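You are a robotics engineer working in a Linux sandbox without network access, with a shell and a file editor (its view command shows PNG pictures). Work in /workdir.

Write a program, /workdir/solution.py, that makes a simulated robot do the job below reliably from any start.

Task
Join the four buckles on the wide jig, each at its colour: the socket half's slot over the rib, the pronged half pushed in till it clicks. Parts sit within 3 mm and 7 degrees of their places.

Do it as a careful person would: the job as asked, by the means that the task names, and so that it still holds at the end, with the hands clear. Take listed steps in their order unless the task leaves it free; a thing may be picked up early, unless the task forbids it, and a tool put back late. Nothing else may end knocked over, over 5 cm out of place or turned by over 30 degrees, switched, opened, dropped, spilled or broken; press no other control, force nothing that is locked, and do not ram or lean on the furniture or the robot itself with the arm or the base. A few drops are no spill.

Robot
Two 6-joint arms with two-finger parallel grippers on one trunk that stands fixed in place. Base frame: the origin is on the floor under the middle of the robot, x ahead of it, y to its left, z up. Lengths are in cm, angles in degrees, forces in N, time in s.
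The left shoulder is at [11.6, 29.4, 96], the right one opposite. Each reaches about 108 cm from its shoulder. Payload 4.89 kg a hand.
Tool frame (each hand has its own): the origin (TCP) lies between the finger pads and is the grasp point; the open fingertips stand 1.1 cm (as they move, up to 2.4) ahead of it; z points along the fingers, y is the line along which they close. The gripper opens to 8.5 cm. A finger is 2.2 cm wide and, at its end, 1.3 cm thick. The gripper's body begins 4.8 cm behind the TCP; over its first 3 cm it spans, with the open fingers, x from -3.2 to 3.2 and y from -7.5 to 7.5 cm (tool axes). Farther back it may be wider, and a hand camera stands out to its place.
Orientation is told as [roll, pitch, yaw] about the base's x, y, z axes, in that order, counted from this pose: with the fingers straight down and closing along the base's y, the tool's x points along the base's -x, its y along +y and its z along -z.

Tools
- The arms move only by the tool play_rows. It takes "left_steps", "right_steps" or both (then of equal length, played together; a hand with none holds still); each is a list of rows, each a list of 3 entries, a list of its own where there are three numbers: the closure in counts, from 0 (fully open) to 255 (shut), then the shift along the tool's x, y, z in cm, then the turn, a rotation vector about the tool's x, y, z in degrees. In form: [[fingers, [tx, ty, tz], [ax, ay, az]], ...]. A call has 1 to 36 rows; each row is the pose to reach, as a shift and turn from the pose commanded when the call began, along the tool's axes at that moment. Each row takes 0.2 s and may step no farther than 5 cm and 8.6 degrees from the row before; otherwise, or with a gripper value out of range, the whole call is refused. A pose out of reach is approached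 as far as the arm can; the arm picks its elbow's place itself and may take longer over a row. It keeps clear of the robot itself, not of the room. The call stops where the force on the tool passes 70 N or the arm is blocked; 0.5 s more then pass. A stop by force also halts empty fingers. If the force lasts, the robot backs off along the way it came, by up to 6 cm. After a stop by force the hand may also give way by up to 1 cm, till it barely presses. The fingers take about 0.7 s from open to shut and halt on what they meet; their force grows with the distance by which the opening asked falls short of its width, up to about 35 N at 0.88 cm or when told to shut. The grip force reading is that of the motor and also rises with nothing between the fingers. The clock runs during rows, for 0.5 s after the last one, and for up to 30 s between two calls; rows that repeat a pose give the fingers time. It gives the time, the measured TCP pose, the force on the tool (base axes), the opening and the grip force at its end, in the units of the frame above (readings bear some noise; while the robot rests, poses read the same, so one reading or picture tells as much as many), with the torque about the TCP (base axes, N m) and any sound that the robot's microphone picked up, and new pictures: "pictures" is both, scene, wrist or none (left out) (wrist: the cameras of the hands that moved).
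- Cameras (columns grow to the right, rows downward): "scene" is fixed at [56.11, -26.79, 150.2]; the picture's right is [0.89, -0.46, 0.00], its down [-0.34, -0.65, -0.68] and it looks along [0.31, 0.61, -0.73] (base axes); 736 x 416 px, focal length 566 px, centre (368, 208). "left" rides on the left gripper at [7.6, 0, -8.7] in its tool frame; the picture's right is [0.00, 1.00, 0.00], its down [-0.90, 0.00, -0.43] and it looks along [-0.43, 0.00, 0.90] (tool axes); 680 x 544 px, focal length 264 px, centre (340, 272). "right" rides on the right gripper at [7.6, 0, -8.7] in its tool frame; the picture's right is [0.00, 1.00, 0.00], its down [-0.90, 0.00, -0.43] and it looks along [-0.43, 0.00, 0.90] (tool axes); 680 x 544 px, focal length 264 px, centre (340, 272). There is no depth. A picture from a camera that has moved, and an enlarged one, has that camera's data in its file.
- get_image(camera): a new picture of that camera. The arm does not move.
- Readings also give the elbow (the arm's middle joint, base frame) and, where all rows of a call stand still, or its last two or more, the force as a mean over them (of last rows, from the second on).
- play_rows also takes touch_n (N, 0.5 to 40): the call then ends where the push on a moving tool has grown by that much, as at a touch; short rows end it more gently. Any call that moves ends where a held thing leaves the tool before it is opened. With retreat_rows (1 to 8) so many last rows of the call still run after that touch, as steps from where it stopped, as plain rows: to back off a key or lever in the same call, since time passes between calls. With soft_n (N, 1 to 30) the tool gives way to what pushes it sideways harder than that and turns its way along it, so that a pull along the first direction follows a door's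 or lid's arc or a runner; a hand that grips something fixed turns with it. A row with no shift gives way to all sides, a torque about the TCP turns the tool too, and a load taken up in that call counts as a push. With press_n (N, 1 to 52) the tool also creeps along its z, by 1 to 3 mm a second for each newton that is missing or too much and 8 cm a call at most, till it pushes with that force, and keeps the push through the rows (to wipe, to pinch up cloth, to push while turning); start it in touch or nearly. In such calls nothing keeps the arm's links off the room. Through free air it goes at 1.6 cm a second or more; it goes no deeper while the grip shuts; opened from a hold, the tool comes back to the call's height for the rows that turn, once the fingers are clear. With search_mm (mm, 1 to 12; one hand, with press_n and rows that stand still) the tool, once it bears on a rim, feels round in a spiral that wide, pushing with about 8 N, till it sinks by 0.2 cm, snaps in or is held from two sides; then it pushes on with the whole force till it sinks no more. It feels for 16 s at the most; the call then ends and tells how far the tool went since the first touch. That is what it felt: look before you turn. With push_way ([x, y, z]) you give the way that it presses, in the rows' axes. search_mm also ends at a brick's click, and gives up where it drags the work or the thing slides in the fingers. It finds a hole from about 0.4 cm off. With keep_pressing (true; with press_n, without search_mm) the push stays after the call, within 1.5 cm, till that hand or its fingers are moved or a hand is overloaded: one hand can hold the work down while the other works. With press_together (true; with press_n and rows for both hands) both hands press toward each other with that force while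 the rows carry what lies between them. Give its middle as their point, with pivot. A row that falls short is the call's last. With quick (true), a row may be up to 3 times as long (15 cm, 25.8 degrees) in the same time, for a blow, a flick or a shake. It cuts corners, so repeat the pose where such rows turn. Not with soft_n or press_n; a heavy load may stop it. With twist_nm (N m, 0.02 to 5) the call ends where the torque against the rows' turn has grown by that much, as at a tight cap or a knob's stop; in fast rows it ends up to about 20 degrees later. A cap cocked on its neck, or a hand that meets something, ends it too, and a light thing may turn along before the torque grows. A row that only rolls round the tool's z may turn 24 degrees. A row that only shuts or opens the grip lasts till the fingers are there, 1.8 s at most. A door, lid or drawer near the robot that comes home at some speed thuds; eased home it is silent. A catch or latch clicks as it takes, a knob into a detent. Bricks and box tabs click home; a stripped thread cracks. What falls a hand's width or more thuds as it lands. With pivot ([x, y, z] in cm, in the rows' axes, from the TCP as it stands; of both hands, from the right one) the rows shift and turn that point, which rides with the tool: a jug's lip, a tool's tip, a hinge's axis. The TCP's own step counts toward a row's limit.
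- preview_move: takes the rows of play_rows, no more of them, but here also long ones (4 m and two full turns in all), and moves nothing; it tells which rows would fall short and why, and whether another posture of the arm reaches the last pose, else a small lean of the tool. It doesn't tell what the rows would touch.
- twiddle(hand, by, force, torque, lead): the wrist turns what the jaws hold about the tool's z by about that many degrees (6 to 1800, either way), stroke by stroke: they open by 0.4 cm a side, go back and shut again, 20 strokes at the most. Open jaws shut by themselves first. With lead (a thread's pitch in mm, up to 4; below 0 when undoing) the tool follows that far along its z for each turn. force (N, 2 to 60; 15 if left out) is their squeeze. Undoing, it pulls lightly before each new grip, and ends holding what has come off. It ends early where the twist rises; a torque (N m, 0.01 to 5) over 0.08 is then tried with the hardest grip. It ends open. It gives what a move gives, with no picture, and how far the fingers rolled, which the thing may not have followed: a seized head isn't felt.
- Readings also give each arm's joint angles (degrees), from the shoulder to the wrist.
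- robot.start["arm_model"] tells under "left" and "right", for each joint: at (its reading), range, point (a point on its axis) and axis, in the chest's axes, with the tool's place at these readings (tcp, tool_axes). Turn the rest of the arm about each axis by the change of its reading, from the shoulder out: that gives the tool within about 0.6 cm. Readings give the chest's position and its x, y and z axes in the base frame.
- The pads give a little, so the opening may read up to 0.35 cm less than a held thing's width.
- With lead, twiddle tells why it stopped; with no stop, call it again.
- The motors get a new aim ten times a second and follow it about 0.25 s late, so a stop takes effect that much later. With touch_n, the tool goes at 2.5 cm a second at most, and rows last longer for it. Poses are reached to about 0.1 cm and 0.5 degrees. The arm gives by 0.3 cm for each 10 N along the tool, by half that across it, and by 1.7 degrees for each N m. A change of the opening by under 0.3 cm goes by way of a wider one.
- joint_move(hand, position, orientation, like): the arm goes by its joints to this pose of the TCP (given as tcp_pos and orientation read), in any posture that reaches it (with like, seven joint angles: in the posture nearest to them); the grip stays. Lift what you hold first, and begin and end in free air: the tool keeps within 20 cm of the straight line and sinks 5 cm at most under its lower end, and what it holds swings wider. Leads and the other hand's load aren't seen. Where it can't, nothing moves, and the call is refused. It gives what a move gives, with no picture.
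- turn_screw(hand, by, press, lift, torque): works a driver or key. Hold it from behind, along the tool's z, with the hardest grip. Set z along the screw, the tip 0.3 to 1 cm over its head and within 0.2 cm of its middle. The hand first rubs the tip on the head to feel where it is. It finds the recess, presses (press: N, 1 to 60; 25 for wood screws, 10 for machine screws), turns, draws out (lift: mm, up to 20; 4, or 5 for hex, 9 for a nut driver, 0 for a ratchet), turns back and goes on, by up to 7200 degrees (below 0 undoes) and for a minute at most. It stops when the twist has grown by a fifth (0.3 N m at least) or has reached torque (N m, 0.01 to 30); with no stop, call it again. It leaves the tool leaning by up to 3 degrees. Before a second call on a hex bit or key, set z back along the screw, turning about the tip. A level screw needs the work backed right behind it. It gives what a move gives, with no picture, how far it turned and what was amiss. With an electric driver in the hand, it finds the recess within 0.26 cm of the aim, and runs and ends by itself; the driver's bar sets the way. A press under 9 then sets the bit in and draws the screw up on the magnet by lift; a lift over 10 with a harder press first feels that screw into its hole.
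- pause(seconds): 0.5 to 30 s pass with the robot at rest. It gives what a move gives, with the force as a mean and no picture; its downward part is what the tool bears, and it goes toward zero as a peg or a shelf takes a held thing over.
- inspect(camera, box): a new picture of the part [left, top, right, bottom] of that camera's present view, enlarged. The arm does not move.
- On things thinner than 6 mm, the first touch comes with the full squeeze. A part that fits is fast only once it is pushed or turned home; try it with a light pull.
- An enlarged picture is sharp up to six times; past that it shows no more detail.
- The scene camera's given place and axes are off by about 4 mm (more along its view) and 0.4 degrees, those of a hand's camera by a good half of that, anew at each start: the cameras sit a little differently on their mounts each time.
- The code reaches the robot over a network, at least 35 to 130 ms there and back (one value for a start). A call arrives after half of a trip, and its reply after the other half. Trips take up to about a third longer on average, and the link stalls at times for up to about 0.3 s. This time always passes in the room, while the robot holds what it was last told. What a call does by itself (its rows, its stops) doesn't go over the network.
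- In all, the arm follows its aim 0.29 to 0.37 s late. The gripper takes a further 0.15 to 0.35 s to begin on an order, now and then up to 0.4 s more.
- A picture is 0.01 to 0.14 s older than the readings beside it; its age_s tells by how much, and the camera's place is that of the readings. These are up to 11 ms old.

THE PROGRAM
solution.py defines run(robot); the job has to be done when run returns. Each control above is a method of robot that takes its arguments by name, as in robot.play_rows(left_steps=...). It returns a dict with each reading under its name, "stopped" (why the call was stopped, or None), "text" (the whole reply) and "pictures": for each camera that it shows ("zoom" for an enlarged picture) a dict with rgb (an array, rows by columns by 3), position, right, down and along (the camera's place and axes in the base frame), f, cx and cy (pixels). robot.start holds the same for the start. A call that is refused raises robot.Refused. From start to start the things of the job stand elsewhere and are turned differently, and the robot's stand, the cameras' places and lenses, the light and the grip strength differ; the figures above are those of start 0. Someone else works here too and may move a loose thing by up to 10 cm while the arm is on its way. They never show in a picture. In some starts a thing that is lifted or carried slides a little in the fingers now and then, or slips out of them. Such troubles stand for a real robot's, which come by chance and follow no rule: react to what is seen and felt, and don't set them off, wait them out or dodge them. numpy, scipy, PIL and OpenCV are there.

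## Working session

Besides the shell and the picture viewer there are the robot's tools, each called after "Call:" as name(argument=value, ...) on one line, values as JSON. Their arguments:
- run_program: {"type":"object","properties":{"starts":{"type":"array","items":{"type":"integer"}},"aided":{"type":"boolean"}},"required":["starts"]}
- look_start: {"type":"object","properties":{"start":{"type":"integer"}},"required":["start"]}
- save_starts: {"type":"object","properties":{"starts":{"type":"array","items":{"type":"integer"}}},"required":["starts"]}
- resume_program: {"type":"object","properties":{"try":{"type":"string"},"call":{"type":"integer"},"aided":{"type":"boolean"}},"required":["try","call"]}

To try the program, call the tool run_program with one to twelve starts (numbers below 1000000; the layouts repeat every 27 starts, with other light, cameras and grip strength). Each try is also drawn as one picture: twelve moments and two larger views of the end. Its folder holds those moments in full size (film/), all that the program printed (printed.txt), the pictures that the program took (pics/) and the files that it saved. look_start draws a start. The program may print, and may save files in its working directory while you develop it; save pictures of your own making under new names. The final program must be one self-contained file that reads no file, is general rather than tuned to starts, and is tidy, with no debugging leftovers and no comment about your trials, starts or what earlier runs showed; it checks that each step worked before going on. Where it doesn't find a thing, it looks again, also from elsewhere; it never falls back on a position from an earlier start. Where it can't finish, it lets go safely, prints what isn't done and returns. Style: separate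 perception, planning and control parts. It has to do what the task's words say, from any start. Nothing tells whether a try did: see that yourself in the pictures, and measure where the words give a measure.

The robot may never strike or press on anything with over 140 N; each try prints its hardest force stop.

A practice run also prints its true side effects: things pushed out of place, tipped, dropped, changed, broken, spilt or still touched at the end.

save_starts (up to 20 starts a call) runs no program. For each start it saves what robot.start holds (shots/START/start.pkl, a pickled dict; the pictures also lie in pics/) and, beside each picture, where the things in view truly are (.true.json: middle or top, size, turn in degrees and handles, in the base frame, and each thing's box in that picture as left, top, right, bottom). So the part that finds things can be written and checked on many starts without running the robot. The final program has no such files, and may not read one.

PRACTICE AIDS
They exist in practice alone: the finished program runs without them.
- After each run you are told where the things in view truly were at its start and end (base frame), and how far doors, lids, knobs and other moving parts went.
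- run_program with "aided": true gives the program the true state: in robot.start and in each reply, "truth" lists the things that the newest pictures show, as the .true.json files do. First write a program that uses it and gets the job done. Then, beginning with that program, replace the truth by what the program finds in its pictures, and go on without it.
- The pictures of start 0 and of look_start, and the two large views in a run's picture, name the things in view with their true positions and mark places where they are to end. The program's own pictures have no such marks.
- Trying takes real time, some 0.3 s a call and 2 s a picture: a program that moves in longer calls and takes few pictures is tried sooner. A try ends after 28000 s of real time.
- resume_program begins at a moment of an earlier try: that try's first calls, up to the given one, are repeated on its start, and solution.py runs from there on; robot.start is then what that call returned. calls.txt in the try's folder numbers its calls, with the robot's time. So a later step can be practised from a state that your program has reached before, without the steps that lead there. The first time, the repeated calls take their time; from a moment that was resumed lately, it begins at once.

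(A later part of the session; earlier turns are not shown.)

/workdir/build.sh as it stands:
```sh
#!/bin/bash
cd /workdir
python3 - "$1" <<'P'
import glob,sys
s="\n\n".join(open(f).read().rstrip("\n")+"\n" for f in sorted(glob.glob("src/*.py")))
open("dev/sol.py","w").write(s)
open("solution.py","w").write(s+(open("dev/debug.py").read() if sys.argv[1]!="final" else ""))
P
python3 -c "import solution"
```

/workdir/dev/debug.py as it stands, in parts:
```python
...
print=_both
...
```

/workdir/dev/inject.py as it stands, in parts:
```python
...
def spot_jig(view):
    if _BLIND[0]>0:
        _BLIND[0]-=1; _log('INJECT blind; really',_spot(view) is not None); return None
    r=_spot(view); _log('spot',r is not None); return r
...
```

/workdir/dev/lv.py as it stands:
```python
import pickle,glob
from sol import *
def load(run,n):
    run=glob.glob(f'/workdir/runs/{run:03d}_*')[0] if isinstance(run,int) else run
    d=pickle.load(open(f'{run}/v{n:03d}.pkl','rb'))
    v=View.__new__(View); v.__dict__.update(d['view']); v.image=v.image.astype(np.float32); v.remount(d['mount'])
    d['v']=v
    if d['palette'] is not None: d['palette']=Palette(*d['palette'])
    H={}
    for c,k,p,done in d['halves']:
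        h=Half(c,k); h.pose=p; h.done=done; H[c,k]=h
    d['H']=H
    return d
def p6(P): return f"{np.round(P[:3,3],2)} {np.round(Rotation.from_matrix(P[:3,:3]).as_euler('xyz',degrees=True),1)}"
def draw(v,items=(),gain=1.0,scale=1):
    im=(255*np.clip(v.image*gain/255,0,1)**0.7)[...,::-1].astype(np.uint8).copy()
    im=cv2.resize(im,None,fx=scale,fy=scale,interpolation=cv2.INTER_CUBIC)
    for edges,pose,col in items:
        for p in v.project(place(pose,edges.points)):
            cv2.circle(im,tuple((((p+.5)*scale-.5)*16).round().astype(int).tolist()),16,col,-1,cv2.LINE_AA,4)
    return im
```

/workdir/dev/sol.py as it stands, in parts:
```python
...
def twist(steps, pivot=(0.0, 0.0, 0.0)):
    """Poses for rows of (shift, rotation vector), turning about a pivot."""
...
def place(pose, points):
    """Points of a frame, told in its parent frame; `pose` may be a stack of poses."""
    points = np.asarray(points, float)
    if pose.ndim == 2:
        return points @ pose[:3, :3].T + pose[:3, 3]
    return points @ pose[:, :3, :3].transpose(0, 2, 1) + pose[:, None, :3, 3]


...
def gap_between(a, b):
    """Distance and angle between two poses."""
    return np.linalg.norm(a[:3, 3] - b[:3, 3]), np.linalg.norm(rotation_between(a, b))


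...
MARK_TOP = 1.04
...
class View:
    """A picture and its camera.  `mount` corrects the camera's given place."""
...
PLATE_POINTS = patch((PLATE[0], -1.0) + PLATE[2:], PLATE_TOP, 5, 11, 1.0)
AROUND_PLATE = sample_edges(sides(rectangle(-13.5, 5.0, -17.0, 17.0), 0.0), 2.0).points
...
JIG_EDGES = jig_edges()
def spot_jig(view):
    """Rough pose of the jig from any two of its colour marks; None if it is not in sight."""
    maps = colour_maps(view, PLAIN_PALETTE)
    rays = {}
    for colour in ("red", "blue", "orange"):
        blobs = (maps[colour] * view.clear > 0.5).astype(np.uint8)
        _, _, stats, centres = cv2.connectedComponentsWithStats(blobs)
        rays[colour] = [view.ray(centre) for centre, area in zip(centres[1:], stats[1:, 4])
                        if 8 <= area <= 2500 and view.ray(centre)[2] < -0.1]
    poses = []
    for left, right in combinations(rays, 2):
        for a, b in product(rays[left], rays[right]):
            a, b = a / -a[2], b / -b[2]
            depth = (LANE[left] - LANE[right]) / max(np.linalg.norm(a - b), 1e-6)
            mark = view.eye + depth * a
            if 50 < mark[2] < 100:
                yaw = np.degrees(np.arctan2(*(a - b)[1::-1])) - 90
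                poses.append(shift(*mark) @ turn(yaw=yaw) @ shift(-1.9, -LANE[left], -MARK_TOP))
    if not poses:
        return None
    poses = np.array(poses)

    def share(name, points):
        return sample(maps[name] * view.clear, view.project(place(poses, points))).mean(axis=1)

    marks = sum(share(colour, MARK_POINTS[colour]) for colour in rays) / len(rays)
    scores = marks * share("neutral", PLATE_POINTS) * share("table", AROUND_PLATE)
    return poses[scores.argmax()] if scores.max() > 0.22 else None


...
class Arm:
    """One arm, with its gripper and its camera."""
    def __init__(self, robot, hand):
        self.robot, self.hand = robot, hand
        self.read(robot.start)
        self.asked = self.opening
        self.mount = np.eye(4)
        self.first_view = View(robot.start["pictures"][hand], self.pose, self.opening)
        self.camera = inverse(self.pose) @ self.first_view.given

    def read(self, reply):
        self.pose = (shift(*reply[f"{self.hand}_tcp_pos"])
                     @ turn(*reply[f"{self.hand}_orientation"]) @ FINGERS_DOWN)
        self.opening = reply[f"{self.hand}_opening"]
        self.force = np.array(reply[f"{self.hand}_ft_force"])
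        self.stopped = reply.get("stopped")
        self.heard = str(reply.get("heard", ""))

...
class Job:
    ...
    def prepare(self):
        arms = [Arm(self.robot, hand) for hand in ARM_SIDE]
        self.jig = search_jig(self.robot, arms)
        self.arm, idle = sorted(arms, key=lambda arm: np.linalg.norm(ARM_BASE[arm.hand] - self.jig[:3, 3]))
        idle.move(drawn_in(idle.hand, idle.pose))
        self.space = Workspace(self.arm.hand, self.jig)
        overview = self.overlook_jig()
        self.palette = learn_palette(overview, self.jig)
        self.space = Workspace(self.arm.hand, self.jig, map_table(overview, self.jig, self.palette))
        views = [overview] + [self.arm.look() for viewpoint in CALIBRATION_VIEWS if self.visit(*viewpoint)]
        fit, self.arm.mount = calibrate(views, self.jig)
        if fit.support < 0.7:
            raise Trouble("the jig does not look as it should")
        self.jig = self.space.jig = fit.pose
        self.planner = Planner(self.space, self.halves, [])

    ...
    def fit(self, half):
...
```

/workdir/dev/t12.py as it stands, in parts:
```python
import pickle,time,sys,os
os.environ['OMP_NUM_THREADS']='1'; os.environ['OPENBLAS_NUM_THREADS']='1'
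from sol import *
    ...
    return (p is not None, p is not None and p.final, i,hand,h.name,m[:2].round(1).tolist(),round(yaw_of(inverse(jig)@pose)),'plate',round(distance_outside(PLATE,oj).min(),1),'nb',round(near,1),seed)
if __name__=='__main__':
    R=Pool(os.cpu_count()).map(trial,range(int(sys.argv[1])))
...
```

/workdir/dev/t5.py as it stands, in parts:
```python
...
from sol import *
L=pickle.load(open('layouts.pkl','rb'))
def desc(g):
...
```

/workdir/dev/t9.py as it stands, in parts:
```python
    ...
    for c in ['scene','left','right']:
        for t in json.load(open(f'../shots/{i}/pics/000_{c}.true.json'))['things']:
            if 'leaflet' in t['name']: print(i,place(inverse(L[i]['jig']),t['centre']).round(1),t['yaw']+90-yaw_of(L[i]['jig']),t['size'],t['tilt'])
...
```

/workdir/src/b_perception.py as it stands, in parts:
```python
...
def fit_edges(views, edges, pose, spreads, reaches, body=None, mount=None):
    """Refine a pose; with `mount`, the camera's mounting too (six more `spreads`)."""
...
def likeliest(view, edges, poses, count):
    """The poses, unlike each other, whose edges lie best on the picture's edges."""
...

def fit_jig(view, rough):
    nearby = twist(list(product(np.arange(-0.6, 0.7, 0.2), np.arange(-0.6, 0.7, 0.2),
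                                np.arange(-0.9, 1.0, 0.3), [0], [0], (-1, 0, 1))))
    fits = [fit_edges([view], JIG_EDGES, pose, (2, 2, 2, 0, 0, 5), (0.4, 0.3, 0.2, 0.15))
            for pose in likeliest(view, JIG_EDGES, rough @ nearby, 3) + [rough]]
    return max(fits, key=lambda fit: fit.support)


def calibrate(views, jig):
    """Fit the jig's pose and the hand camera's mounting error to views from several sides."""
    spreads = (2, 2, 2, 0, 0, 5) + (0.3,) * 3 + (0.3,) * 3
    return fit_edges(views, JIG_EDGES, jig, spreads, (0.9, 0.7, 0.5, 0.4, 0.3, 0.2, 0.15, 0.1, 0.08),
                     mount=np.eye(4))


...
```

```bash
cd /workdir; grep -H "blind\|^spot" runs/014*/log.txt | sed 's/runs.014_//; s/.log.txt//; s/INJECT blind; really/B/' | awk -F: '{a[$1]=a[$1]" | "$2} END{for(k in a)print k,a[k]}' | sort; cat runs/014_start27/calls.txt; echo; grep -n "red pronged" runs/014_start28/log.txt | cut -c1-175 | sed -n 1,32p; echo; grep -A24 "== blue pronged" runs/014_start31/log.txt | cut -c1-170 | head -34
```

```text
start27  | B True | B False | B False | B True | spot True
start28  | B True | B False | B True | spot True | spot True
start29  | B True | B False | B True | B True | spot False | spot True | spot True
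start30  | B True | spot True | spot True
start31  | spot True | spot True
start32  | B True | B False | B True | B True | spot False | spot True | spot True
start33  | B True | B False | B True | B True | B False | spot True | spot True
start34  | B True | B False | B True | B True | spot False | spot True | spot True
start36  | B True | B False | B False | B True | spot False | spot True | spot True
start37  | B True | B False | B True | spot True | spot True
start38  | B True | B False | B True | B True | spot False | spot True | spot True
start40  | B True | B False | B False | B True | spot True | spot True
1 1.4 s play_rows
2 3.4 s play_rows
3 3.6 s get_image
4 5.7 s play_rows
5 5.8 s get_image
6 7.2 s play_rows
7 8.7 s play_rows

12:  survey red pronged half [-24.06, 2.52, 0.0] [0.0, 0.0, -26.3]
43:  survey red pronged half [-24.05, 2.52, 0.0] [0.0, 0.0, -26.4]
56:  survey red pronged half [-24.05, 2.51, 0.0] [0.0, 0.0, -26.3]
66:   examine v32 red pronged half [-24.08, 2.48, 0.0] [0.0, 0.0, -26.2] moved [-0.01, -0.04, 0.0] [0.0, 0.0, 0.2]
67:t=267.4 == red pronged half 180/-20/c0.0 final
71:red pronged half: it is not between the fingers
76:  survey red pronged half [-14.38, 7.14, 0.0] [0.0, 0.0, -4.5]
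80:   examine v39 red pronged half [-14.4, 7.1, 0.0] [0.0, 0.0, -4.4] moved [-0.02, -0.04, 0.0] [0.0, 0.0, 0.1]
81:t=309.1 == red pronged half 180/-20/c0.0 final
84:red pronged half: it is not between the fingers
89:  survey red pronged half [-12.99, 8.21, 0.0] [0.0, 0.0, -0.4]
93:      sight v46 red pronged half [('T', 0.87, 0.98), ('L', 0.87, 0.76), ('T', 0.46, 0.55), ('L', 0.46, 0.5)]
94:   examine v46 red pronged half [-12.92, 8.04, 0.5] [0.1, -9.9, -2.7] moved [0.08, -0.17, 0.5] [0.1, -9.9, -2.3]
95:   examine v47 red pronged half [-13.09, 8.03, 0.0] [0.0, 0.0, -2.8] moved [-0.26, -0.02, -0.46] [-0.1, 9.9, -0.2]
96:      sight v48 red pronged half [('T', 0.87, 0.97), ('L', 0.87, 0.74), ('T', 0.48, 0.55), ('L', 0.48, 0.48)]
97:   examine v48 red pronged half [-12.89, 8.04, 0.53] [-0.0, -9.9, -2.7] moved [0.2, 0.02, 0.53] [-0.0, -9.9, 0.1]
98:   examine v49 red pronged half [-13.09, 8.04, 0.0] [0.0, 0.0, -2.7] moved [-0.29, -0.01, -0.49] [-0.0, 9.9, -0.0]
99:red pronged half: it does not lie still
104:      sight v55 red pronged half [('T', 0.91, 0.93), ('L', 0.91, 0.77)]
105:  survey red pronged half [-12.91, 8.09, 0.59] [1.1, -11.3, -2.9]
109:   examine v56 red pronged half [-13.08, 8.04, 0.0] [0.0, 0.0, -2.7] moved [-0.29, -0.07, -0.54] [-1.1, 11.3, -0.0]
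110:      sight v57 red pronged half [('T', 0.87, 0.98), ('L', 0.87, 0.74), ('T', 0.48, 0.52), ('L', 0.48, 0.46)]
111:   examine v57 red pronged half [-12.88, 8.04, 0.52] [0.1, -9.9, -2.7] moved [0.21, 0.02, 0.52] [0.1, -9.9, 0.0]
112:   examine v58 red pronged half [-13.11, 8.06, 0.0] [0.0, 0.0, -2.8] moved [-0.32, 0.01, -0.47] [-0.1, 9.9, -0.1]
113:      sight v59 red pronged half [('T', 0.85, 0.97), ('L', 0.85, 0.71), ('T', 0.48, 0.57), ('L', 0.48, 0.49)]
114:   examine v59 red pronged half [-12.88, 8.04, 0.54] [0.1, -10.0, -2.7] moved [0.23, -0.01, 0.54] [0.1, -10.0, 0.1]
115:red pronged half: it does not lie still
120:      sight v65 red pronged half [('T', 0.9, 0.92), ('L', 0.9, 0.75)]
121:  survey red pronged half [-12.93, 8.08, 0.58] [1.0, -11.1, -2.9]
125:   examine v66 red pronged half [-13.09, 8.06, 0.0] [0.0, 0.0, -2.7] moved [-0.27, -0.04, -0.54] [-1.0, 11.1, -0.0]
126:      sight v67 red pronged half [('T', 0.87, 0.96), ('L', 0.87, 0.72), ('T', 0.47, 0.48), ('L', 0.47, 0.46)]
127:   examine v67 red pronged half [-12.88, 8.05, 0.52] [0.1, -10.2, -2.7] moved [0.21, 0.0, 0.52] [0.1, -10.2, -0.0]

t=424.6 == blue pronged half 180/-20/c0.0 final
   picked op 3.93 off [-0.01, -0.0, 0.04]
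   held v55 [0.02, 0.01, -0.01] [0.1, 0.8, -0.2] sup 0.99 0.88
     t=441.9 stop=TOUCH heard= F=[-0.3, -0.3, 0.9]
   lower 0.01 from [0.05, -0.04, 0.52] [0.3, -0.2, 0.2] to [0.03, -0.03, 0.01] [0.2, -0.2, 0.3] F [-0.0, -0.4, 0.9]
INJECT aborted push
   held v57 [-0.05, 0.07, -0.13] [-0.0, 1.7, 0.2] sup 0.99 0.88
     t=461.0 stop=TOUCH heard= F=[1.2, -0.5, 0.3]
   slide False [-2.75, -0.03, -0.0] [-0.2, 0.2, 0.2] F [1.2, 0.5, 0.3]
   held v59 [-0.06, 0.02, -0.12] [-0.1, 1.4, -0.0] sup 0.99 0.88
     t=473.5 stop=TOUCH heard= F=[-0.6, 0.2, 0.2]
   slide False [-2.78, 0.04, -0.06] [-0.2, 0.2, -0.0] F [-0.6, -0.3, 0.2]
   held v61 [-0.03, -0.0, -0.07] [-0.1, 1.6, -0.3] sup 0.99 0.88
blue pronged half: it does not click in
     t=489.8 stop=TOUCH heard= F=[-0.3, 0.2, 1.4]
   check v62 red socket half True [0.06, 0.08, 0.0] [0.0, 0.0, -0.1] sup 0.86 1.0
   check v62 red pronged half True [-0.02, 0.0, 0.0] [0.0, 0.0, 0.1] sup 1.0 1.0
   check v63 blue socket half True [-0.04, -0.05, 0.0] [0.0, 0.0, 0.0] sup 0.98 1.0
   check v64 black socket half True [-0.03, -0.03, 0.0] [0.0, 0.0, -0.3] sup 0.98 1.0
   check v65 orange socket half True [0.05, -0.03, 0.0] [0.0, 0.0, -0.0] sup 0.99 1.0
  survey blue pronged half [-6.95, 3.98, 1.0] [0.0, 0.0, -0.4]
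  survey black pronged half [-19.24, 24.69, 0.0] [0.0, 0.0, -30.1]
  survey orange pronged half [-26.76, -6.09, 0.0] [0.0, 0.0, 20.8]
   examine v68 blue pronged half [-6.97, 3.99, 1.0] [0.0, 0.0, -0.5] moved [-0.01, 0.02, 0.0] [0.0, 0.0, -0.0]
t=513.3 == blue pronged half 180/-20/c0.0 final
   picked op 3.93 off [-0.01, -0.0, 0.01]
   held v69 [-0.01, 0.03, -0.05] [0.1, 0.2, 0.2] sup 0.99 0.88
     t=528.6 stop=TOUCH heard= F=[0.3, 0.3, 0.1]
   lower -0.01 from [0.02, -0.01, 0.59] [0.1, -0.3, -0.1] to [0.02, -0.01, -0.01] [0.1, -0.2, -0.1] F [0.0, 0.4, 0.1]
     t=536.2 stop=None heard=snap F=[-7.5, 6.6, 1.0]
   slide True [0.09, 0.01, -0.02] [-0.0, 0.1, 0.1] F [-10.0, -0.6, 1.0]
   check v70 blue pronged half True [0.08, 0.03, 0.0] [0.0, 0.0, 0.1] sup 0.87 1.0
   examine v71 black pronged half [-19.24, 24.75, 0.0] [0.0, 0.0, -30.0] moved [-0.03, 0.06, 0.0] [0.0, 0.0, 0.1]
t=544.8 == black pronged half 90/20/c2.8 [-19.25, -12.0, 0.0] [0.0, 0.0, -0.0]
```

```bash
cd /workdir/dev; python3 - <<'E'
from lv import *
ims=[]
for r,n in (('014_start27',1),('014_start29',1),('014_start29',2),('014_start33',2)):
    d=load('/workdir/runs/'+r,n); v=d['v']; j=spot_jig(v); print(r,None if j is None else p6(j), p6(v.tool))
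    ims.append(draw(v,[] if j is None else [(JIG_EDGES,j,(0,255,255))]))
cv2.imwrite('/workdir/pics/t15.png',np.vstack([np.hstack(ims[:2]),np.hstack(ims[2:])]))
E
```

```text
014_start27 [77.   21.92 76.58] [  0.    0.  177.9] [ 43.33  35.53 101.28] [180.  35. 180.]
014_start29 None [ 39.73  12.23 108.33] [179.9  35.  180. ]
014_start29 [ 90.96 -44.38  73.39] [  0.    0.  -45.1] [ 47.48 -42.7  104.19] [-179.9   35.1 -179.9]
014_start33 [ 93.89 -40.82  73.66] [  0.   0. -45.] [ 50.92 -40.52 101.34] [180.   35.2 180. ]
```

View /workdir/pics/t15.png

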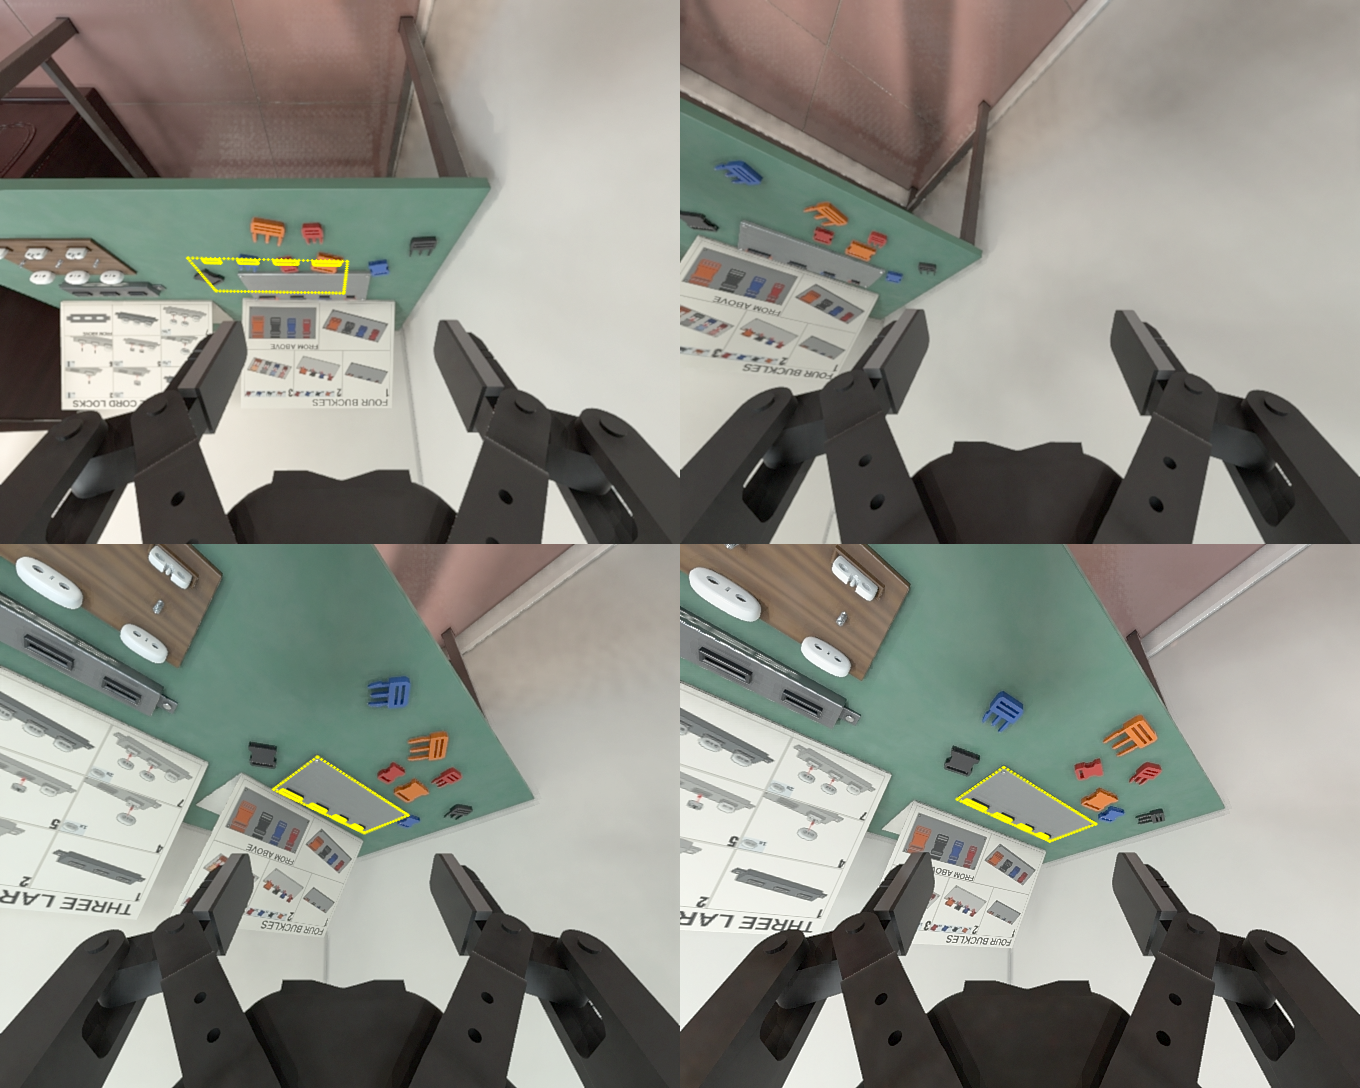

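Call:
save_starts(starts=[200,201,202,203,204,205,206,207,208,209,210,211,212,213,214,215,216,217,218,219])

```text
shots/200: start.pkl, pics/000_scene.true.json, pics/000_right.true.json, pics/000_left.true.json
shots/201: start.pkl, pics/000_scene.true.json, pics/000_right.true.json, pics/000_left.true.json
shots/202: start.pkl, pics/000_scene.true.json, pics/000_right.true.json, pics/000_left.true.json
shots/203: start.pkl, pics/000_scene.true.json, pics/000_right.true.json, pics/000_left.true.json
shots/204: start.pkl, pics/000_scene.true.json, pics/000_right.true.json, pics/000_left.true.json
shots/205: start.pkl, pics/000_scene.true.json, pics/000_right.true.json, pics/000_left.true.json
shots/206: start.pkl, pics/000_scene.true.json, pics/000_right.true.json, pics/000_left.true.json
shots/207: start.pkl, pics/000_scene.true.json, pics/000_right.true.json, pics/000_left.true.json
shots/208: start.pkl, pics/000_scene.true.json, pics/000_right.true.json, pics/000_left.true.json
shots/209: start.pkl, pics/000_scene.true.json, pics/000_right.true.json, pics/000_left.true.json
shots/210: start.pkl, pics/000_scene.true.json, pics/000_right.true.json, pics/000_left.true.json
shots/211: start.pkl, pics/000_scene.true.json, pics/000_right.true.json, pics/000_left.true.json
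shots/212: start.pkl, pics/000_scene.true.json, pics/000_right.true.json, pics/000_left.true.json
shots/213: start.pkl, pics/000_scene.true.json, pics/000_right.true.json, pics/000_left.true.json
shots/214: start.pkl, pics/000_scene.true.json, pics/000_right.true.json, pics/000_left.true.json
shots/215: start.pkl, pics/000_scene.true.json, pics/000_right.true.json, pics/000_left.true.json
shots/216: start.pkl, pics/000_scene.true.json, pics/000_right.true.json, pics/000_left.true.json
shots/217: start.pkl, pics/000_scene.true.json, pics/000_right.true.json, pics/000_left.true.json
shots/218: start.pkl, pics/000_scene.true.json, pics/000_right.true.json, pics/000_left.true.json
shots/219: start.pkl, pics/000_scene.true.json, pics/000_right.true.json, pics/000_left.true.json
```

Call:
save_starts(starts=[220,221,222,223,224,225,226,227,228,229,230,231,232,233,234,235,236,237,238,239])

```text
shots/220: start.pkl, pics/000_scene.true.json, pics/000_right.true.json, pics/000_left.true.json
shots/221: start.pkl, pics/000_scene.true.json, pics/000_right.true.json, pics/000_left.true.json
shots/222: start.pkl, pics/000_scene.true.json, pics/000_right.true.json, pics/000_left.true.json
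shots/223: start.pkl, pics/000_scene.true.json, pics/000_right.true.json, pics/000_left.true.json
shots/224: start.pkl, pics/000_scene.true.json, pics/000_right.true.json, pics/000_left.true.json
shots/225: start.pkl, pics/000_scene.true.json, pics/000_right.true.json, pics/000_left.true.json
shots/226: start.pkl, pics/000_scene.true.json, pics/000_right.true.json, pics/000_left.true.json
shots/227: start.pkl, pics/000_scene.true.json, pics/000_right.true.json, pics/000_left.true.json
shots/228: start.pkl, pics/000_scene.true.json, pics/000_right.true.json, pics/000_left.true.json
shots/229: start.pkl, pics/000_scene.true.json, pics/000_right.true.json, pics/000_left.true.json
shots/230: start.pkl, pics/000_scene.true.json, pics/000_right.true.json, pics/000_left.true.json
shots/231: start.pkl, pics/000_scene.true.json, pics/000_right.true.json, pics/000_left.true.json
shots/232: start.pkl, pics/000_scene.true.json, pics/000_right.true.json, pics/000_left.true.json
shots/233: start.pkl, pics/000_scene.true.json, pics/000_right.true.json, pics/000_left.true.json
shots/234: start.pkl, pics/000_scene.true.json, pics/000_right.true.json, pics/000_left.true.json
shots/235: start.pkl, pics/000_scene.true.json, pics/000_right.true.json, pics/000_left.true.json
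shots/236: start.pkl, pics/000_scene.true.json, pics/000_right.true.json, pics/000_left.true.json
shots/237: start.pkl, pics/000_scene.true.json, pics/000_right.true.json, pics/000_left.true.json
shots/238: start.pkl, pics/000_scene.true.json, pics/000_right.true.json, pics/000_left.true.json
shots/239: start.pkl, pics/000_scene.true.json, pics/000_right.true.json, pics/000_left.true.json
```

```bash
cd /workdir/dev; ls ../shots | wc -l; cat > t16.py <<'E'
import os
os.environ['OMP_NUM_THREADS']='1'; os.environ['OPENBLAS_NUM_THREADS']='1'
from lv import *
import sol,inspect
from multiprocessing import Pool
L=pickle.load(open('layouts.pkl','rb'))
src=inspect.getsource(sol.spot_jig).replace("return poses[scores.argmax()] if scores.max() > 0.22 else None","return poses[scores.argmax()],scores.max(),marks[scores.argmax()],share('neutral', PLATE_POINTS)[scores.argmax()],share('table', AROUND_PLATE)[scores.argmax()]")
exec(src)
class R: pass
def one(name,v,jig):
    r=spot_jig(v)
    if r is None: return None
    d,a=gap_between(r[0],jig)
    return (name,d<4 and a<6,round(d,1),round(a,1),*np.round(r[1:],2))
def job(s):
    r=R(); r.start=pickle.load(open(f'../shots/{s}/start.pkl','rb')); jig=L[s%27]['jig']
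    return [one(f'{s} scene',View(r.start['pictures']['scene']),jig)]+[one(f'{s} {h}',Arm(r,h).first_view,jig) for h in('left','right')]
if __name__=='__main__':
    S=sorted(int(x) for x in os.listdir('../shots'))
    O=Pool(2).map(job,S)
    for run in sorted(glob.glob('/workdir/runs/014_*')):
        for n in range(1,5):
            if os.path.exists(f'{run}/v{n:03d}.pkl'):
                d=load(run,n)
                if d['who'] in('views','overlook_jig'): O.append([one(run[-2:]+d['who'][:4]+str(n),d['v'],L[int(run[-2:])%27]['jig'])])
    A=[x for o in O for x in o if x]
    for kind in('scene','left','right','view','over'):
        T=[x for x in A if kind in x[0] and x[1]]; F=[x for x in A if kind in x[0] and not x[1]]
        print(kind,'true',len(T),'low',[x[0:1]+tuple(map(float,x[2:])) for x in sorted(T,key=lambda x:x[4])[:5]])
        print('     false',len(F),'high',[x[0:1]+tuple(map(float,x[2:])) for x in sorted(F,key=lambda x:-x[4])[:4]])
        if T: print('     err',np.max([x[2:4] for x in T],0))
E
python3 t16.py
```

```text
67
scene true 62 low [('237 scene', 2.6, 0.4, 0.3100000023841858, 0.6700000166893005, 1.0, 0.46000000834465027), ('9 scene', 0.9, 0.0, 0.3499999940395355, 0.6700000166893005, 0.949999988079071, 0.5600000023841858), ('219 scene', 0.7, 0.3, 0.4000000059604645, 0.6700000166893005, 1.0, 0.6000000238418579), ('204 scene', 0.3, 0.0, 0.4399999976158142, 0.6600000262260437, 0.9700000286102295, 0.6899999976158142), ('218 scene', 0.6, 0.7, 0.49000000953674316, 0.6700000166893005, 0.9800000190734863, 0.7599999904632568)]
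     false 5 high [('20 scene', 4.8, 0.2, 0.699999988079071, 0.8600000143051147, 1.0, 0.8100000023841858), ('232 scene', 11.4, 0.2, 0.4399999976158142, 0.6899999976158142, 1.0, 0.6399999856948853), ('211 scene', 4.8, 0.7, 0.33000001311302185, 0.4699999988079071, 1.0, 0.699999988079071), ('22 scene', 37.3, 8.9, 0.15000000596046448, 0.6600000262260437, 0.47999998927116394, 0.47999998927116394)]
     err [2.6 0.8]
left true 2 low [('235 left', 0.7, 0.7, 0.6800000071525574, 0.8399999737739563, 0.9800000190734863, 0.8199999928474426), ('19 left', 0.4, 0.1, 0.8299999833106995, 0.9800000190734863, 1.0, 0.8500000238418579)]
     false 65 high [('202 left', 6.5, 0.5, 0.23000000417232513, 0.7599999904632568, 0.800000011920929, 0.3700000047683716), ('13 left', 5.0, 0.4, 0.20999999344348907, 0.8100000023841858, 0.8199999928474426, 0.3199999928474426), ('15 left', 25.9, 173.1, 0.20999999344348907, 0.6700000166893005, 0.6899999976158142, 0.46000000834465027), ('204 left', 22.7, 172.9, 0.20999999344348907, 0.6700000166893005, 0.6700000166893005, 0.4699999988079071)]
     err [0.7 0.7]
right true 44 low [('234 right', 0.5, 0.4, 0.25, 1.0, 0.4399999976158142, 0.5699999928474426), ('12 right', 3.7, 0.1, 0.27000001072883606, 0.46000000834465027, 0.8999999761581421, 0.6499999761581421), ('218 right', 0.5, 0.1, 0.28999999165534973, 0.9900000095367432, 0.6899999976158142, 0.4300000071525574), ('211 right', 1.8, 0.4, 0.3100000023841858, 0.550000011920929, 0.9599999785423279, 0.5799999833106995), ('215 right', 1.4, 0.3, 0.3100000023841858, 0.5699999928474426, 0.9100000262260437, 0.5899999737739563)]
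     false 23 high [('222 right', 37.7, 1.2, 0.3400000035762787, 0.9599999785423279, 0.9200000166893005, 0.3799999952316284), ('230 right', 37.0, 3.8, 0.33000001311302185, 0.9300000071525574, 0.9399999976158142, 0.3799999952316284), ('25 right', 4.6, 0.1, 0.23999999463558197, 0.4399999976158142, 0.8999999761581421, 0.6000000238418579), ('236 right', 13.4, 169.9, 0.2199999988079071, 0.6700000166893005, 0.6700000166893005, 0.49000000953674316)]
     err [4.  0.7]
view true 6 low [('36view2', 1.2, 0.2, 0.4699999988079071, 0.6700000166893005, 1.0, 0.699999988079071), ('29view2', 0.8, 0.1, 0.6899999976158142, 0.8899999856948853, 1.0, 0.7699999809265137), ('32view2', 1.0, 0.5, 0.7400000095367432, 0.800000011920929, 1.0, 0.9300000071525574), ('38view2', 0.7, 0.7, 0.7400000095367432, 0.8500000238418579, 1.0, 0.8700000047683716), ('34view2', 0.7, 0.2, 0.7699999809265137, 0.8999999761581421, 1.0, 0.8600000143051147)]
     false 8 high [('27view1', 19.6, 177.9, 0.3100000023841858, 0.6700000166893005, 0.7200000286102295, 0.6499999761581421), ('40view1', 34.2, 81.7, 0.23000000417232513, 0.6700000166893005, 0.699999988079071, 0.49000000953674316), ('38view1', 22.9, 173.3, 0.20000000298023224, 0.6700000166893005, 0.7400000095367432, 0.4000000059604645), ('36view1', 49.0, 96.0, 0.1899999976158142, 0.6000000238418579, 0.5, 0.6399999856948853)]
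     err [1.2 0.7]
over true 11 low [('40over2', 0.4, 0.0, 0.5199999809265137, 0.9900000095367432, 0.9300000071525574, 0.5600000023841858), ('29over3', 0.5, 0.2, 0.6600000262260437, 1.0, 1.0, 0.6600000262260437), ('28over1', 0.8, 0.3, 0.7099999785423279, 1.0, 1.0, 0.7099999785423279), ('34over3', 0.7, 0.4, 0.7099999785423279, 1.0, 1.0, 0.7099999785423279), ('30over1', 0.3, 0.2, 0.7599999904632568, 1.0, 1.0, 0.7599999904632568)]
     false 0 high []
     err [0.8 0.5]
```

```bash
cd /workdir/dev; ls ../runs/014_start27/pics ../runs/014_start29/pics | head -20; cat ../runs/014_start27/pics/*scene.json | head -c 900; python3 - <<'E'
import cv2,numpy as np,glob
f=['../shots/232/pics/000_scene.png','../shots/22/pics/000_scene.png']+[sorted(glob.glob(f'../runs/014_start{s}/pics/*scene.png'))[-1] for s in (27,29,36,40)]
ims=[cv2.imread(x) for x in f]; print(f)
cv2.imwrite('/workdir/pics/t15.png',np.vstack([np.hstack(ims[i:i+2]) for i in (0,2,4)]))
E
```

```text
../runs/014_start27/pics:
000_left.json
000_left.png
000_right.json
000_right.png
000_scene.json
000_scene.png
003_scene.json
003_scene.png
005_left.json
005_left.png

../runs/014_start29/pics:
000_left.json
000_left.png
000_right.json
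000_right.png
000_scene.json
000_scene.png
003_scene.json
{"position": [58.14, 25.12, 173.37], "right": [0.3661, -0.9306, 0.0], "down": [-0.9121, -0.3589, -0.1984], "along": [0.1846, 0.0726, -0.9801], "f": 468.1, "cx": 368.0, "cy": 208.0, "age_s": 0.039}{"position": [58.14, 25.12, 173.37], "right": [0.3661, -0.9306, 0.0], "down": [-0.9121, -0.3589, -0.1984], "along": [0.1846, 0.0726, -0.9801], "f": 468.1, "cx": 368.0, "cy": 208.0, "age_s": 0.029}['../shots/232/pics/000_scene.png', '../shots/22/pics/000_scene.png', '../runs/014_start27/pics/003_scene.png', '../runs/014_start29/pics/003_scene.png', '../runs/014_start36/pics/003_scene.png', '../runs/014_start40/pics/003_scene.png']
```

View /workdir/pics/t15.png

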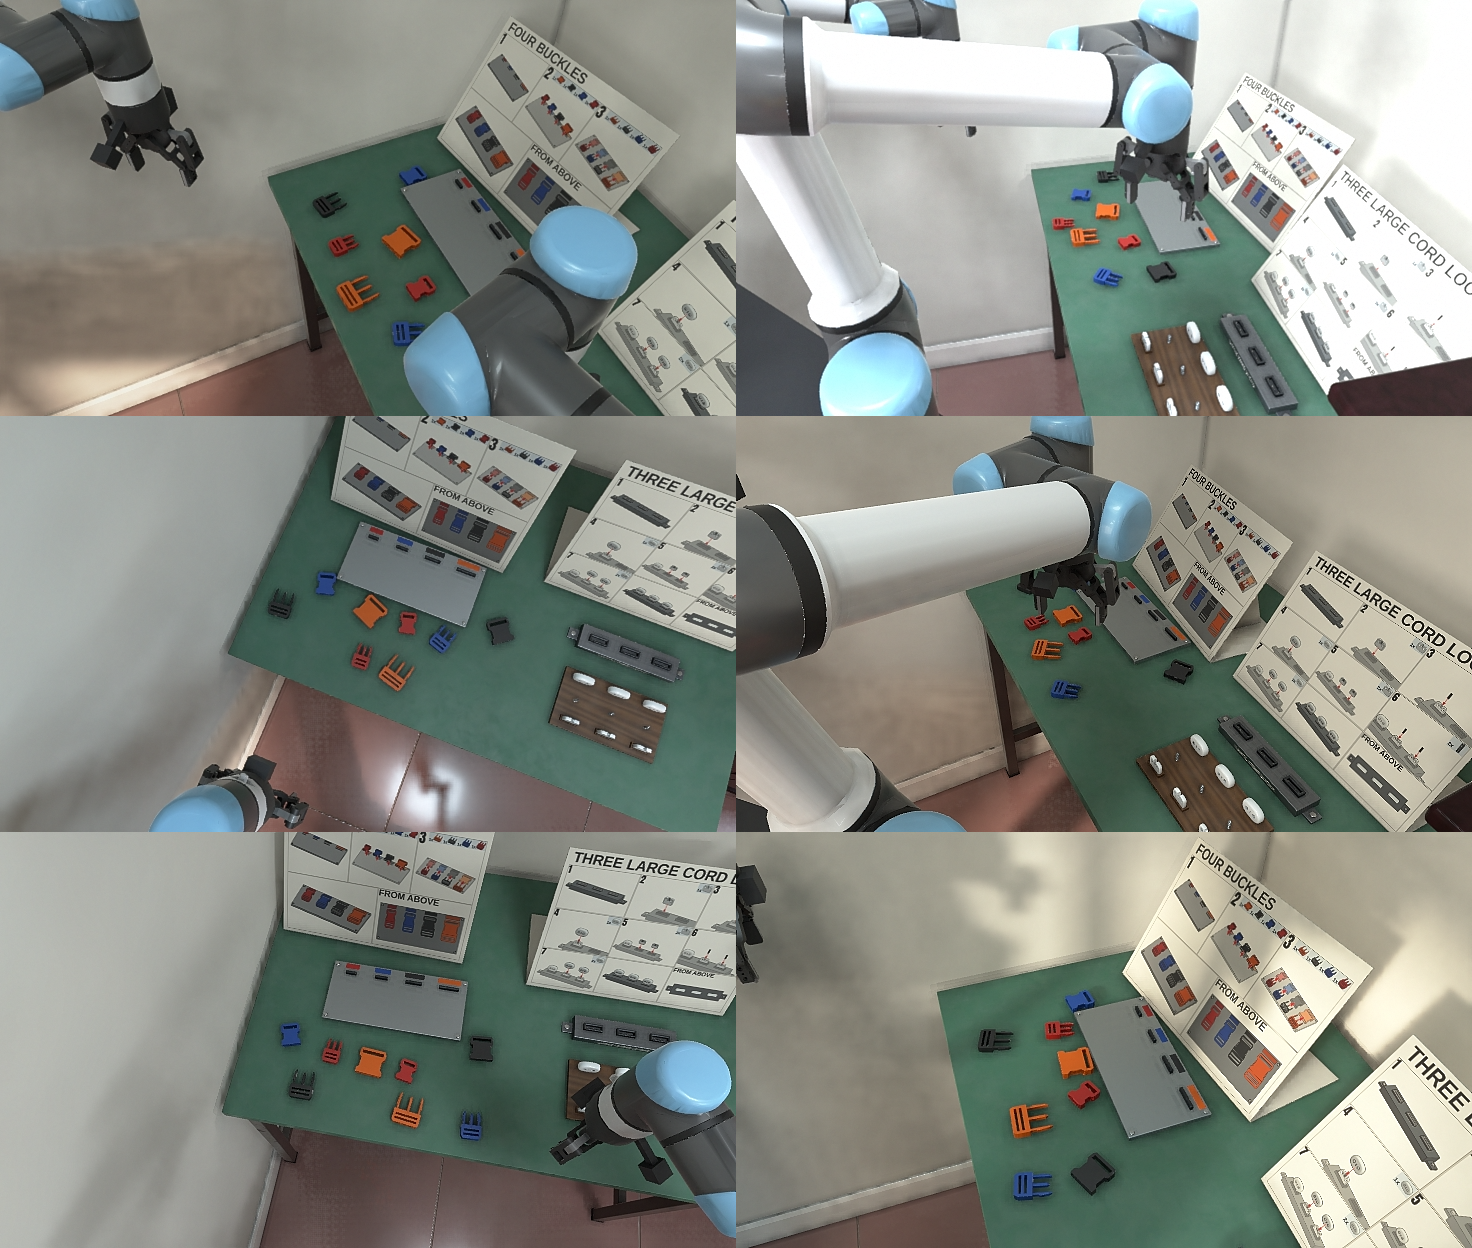

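```bash
cd /workdir; python3 - <<'E'
p='src/b_perception.py'; s=open(p).read()
a=s.index('def fit_jig('); b=s.index('def calibrate(')
s=s[:a]+'''def fit_jig(view, rough):
    """Fit the jig's edges, at any distance from the camera near that of a rough pose."""
    sight = place(rough, (1.9, 0, MARK_TOP)) - view.eye
    distances = twist(np.outer(np.arange(-0.14, 0.145, 0.01), np.append(sight, np.zeros(3))))
    steps = np.arange(-0.6, 0.7, 0.3)
    nearby = rough @ twist(list(product(steps, steps, [0], [0], [0], (-1, 0, 1))))
    poses = (distances[:, None] @ nearby).reshape(-1, 4, 4)
    fits = [fit_edges([view], JIG_EDGES, pose, (2, 2, 2, 0, 0, 5), (0.4, 0.3, 0.2, 0.15))
            for pose in likeliest(view, JIG_EDGES, poses, 3) + [rough]]
    return max(fits, key=lambda fit: fit.support * fit.seen)


'''+s[b:]
open(p,'w').write(s)
E
./build.sh dev; cd dev; python3 - <<'E'
s=open('t16.py').read()
s=s.replace("    d,a=gap_between(r[0],jig)\n","    if r[1]<0.12: return None\n    f=fit_jig(v,r[0]); d,a=gap_between(f.pose,jig)\n")
s=s.replace("*np.round(r[1:],2))","round(float(f.support*f.seen),2),round(float(f.seen),2),round(float(r[1]),2))").replace("[:5]","[:9]")
open('t17.py','w').write(s)
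E
time python3 t17.py
```

```text
scene true 65 low [('9 scene', 0.5, 0.1, 0.63, 1.0, 0.35), ('211 scene', 2.3, 0.8, 0.75, 1.0, 0.33), ('204 scene', 0.3, 0.5, 0.76, 1.0, 0.44), ('218 scene', 0.3, 0.2, 0.78, 1.0, 0.49), ('219 scene', 0.5, 0.3, 0.8, 1.0, 0.4), ('232 scene', 0.2, 0.2, 0.81, 1.0, 0.44), ('234 scene', 1.5, 0.5, 0.83, 1.0, 0.51), ('20 scene', 0.8, 0.1, 0.84, 1.0, 0.7), ('237 scene', 1.1, 0.0, 0.85, 1.0, 0.31)]
     false 1 high [('22 scene', 40.5, 8.9, 0.45, 1.0, 0.15)]
     err [2.3 0.8]
left true 4 low [('13 left', 0.5, 0.2, 0.67, 0.8, 0.21), ('202 left', 0.3, 0.0, 0.76, 0.77, 0.23), ('235 left', 0.4, 0.0, 0.92, 0.95, 0.68), ('19 left', 0.8, 0.4, 0.95, 0.99, 0.83)]
     false 4 high [('224 left', 13.8, 167.5, 0.31, 0.97, 0.13), ('15 left', 38.5, 174.2, 0.27, 1.0, 0.21), ('204 left', 23.5, 172.3, 0.25, 1.0, 0.21), ('236 left', 16.7, 165.6, 0.22, 0.92, 0.14)]
     err [0.8 0.4]
right true 45 low [('215 right', 0.6, 0.1, 0.61, 0.68, 0.31), ('12 right', 0.6, 0.2, 0.65, 0.67, 0.27), ('211 right', 0.6, 0.2, 0.65, 0.77, 0.31), ('25 right', 0.5, 0.0, 0.66, 0.67, 0.24), ('204 right', 0.7, 0.3, 0.71, 0.77, 0.4), ('217 right', 0.4, 0.1, 0.73, 0.79, 0.33), ('218 right', 0.4, 0.1, 0.79, 0.84, 0.29), ('225 right', 0.7, 0.1, 0.79, 0.88, 0.63), ('1 right', 0.4, 0.0, 0.8, 0.86, 0.47)]
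     false 4 high [('222 right', 37.3, 2.1, 0.41, 1.0, 0.34), ('230 right', 34.2, 2.1, 0.38, 1.0, 0.33), ('216 right', 25.7, 179.2, 0.28, 0.74, 0.13), ('236 right', 13.1, 167.8, 0.26, 0.94, 0.22)]
     err [1.  0.5]
view true 6 low [('32view2', 0.7, 0.3, 0.94, 1.0, 0.74), ('36view2', 1.2, 0.2, 0.95, 1.0, 0.47), ('29view2', 0.4, 0.1, 0.96, 1.0, 0.69), ('38view2', 0.6, 0.1, 0.97, 1.0, 0.74), ('33view2', 0.5, 0.0, 0.98, 1.0, 0.8), ('34view2', 0.7, 0.2, 0.98, 1.0, 0.77)]
     false 4 high [('36view1', 44.6, 95.7, 0.46, 1.0, 0.19), ('40view1', 34.6, 82.0, 0.44, 0.95, 0.23), ('27view1', 19.2, 179.5, 0.35, 1.0, 0.31), ('38view1', 30.1, 167.6, 0.26, 1.0, 0.2)]
     err [1.2 0.3]
over true 11 low [('40over2', 0.2, 0.2, 0.84, 0.95, 0.52), ('36over3', 0.6, 0.0, 0.94, 0.96, 0.88), ('28over1', 0.7, 0.0, 0.95, 0.95, 0.71), ('31over1', 0.4, 0.3, 0.96, 1.0, 0.81), ('32over3', 0.5, 0.6, 0.97, 1.0, 0.81), ('34over3', 0.5, 0.1, 0.97, 1.0, 0.71), ('38over3', 0.5, 0.1, 0.97, 0.97, 0.77), ('29over3', 0.5, 0.1, 0.98, 1.0, 0.66), ('33over3', 0.5, 0.2, 0.99, 1.0, 0.79)]
     false 0 high []
     err [0.7 0.6]
real	0m43.839s
user	0m53.395s
sys	0m15.057s
```

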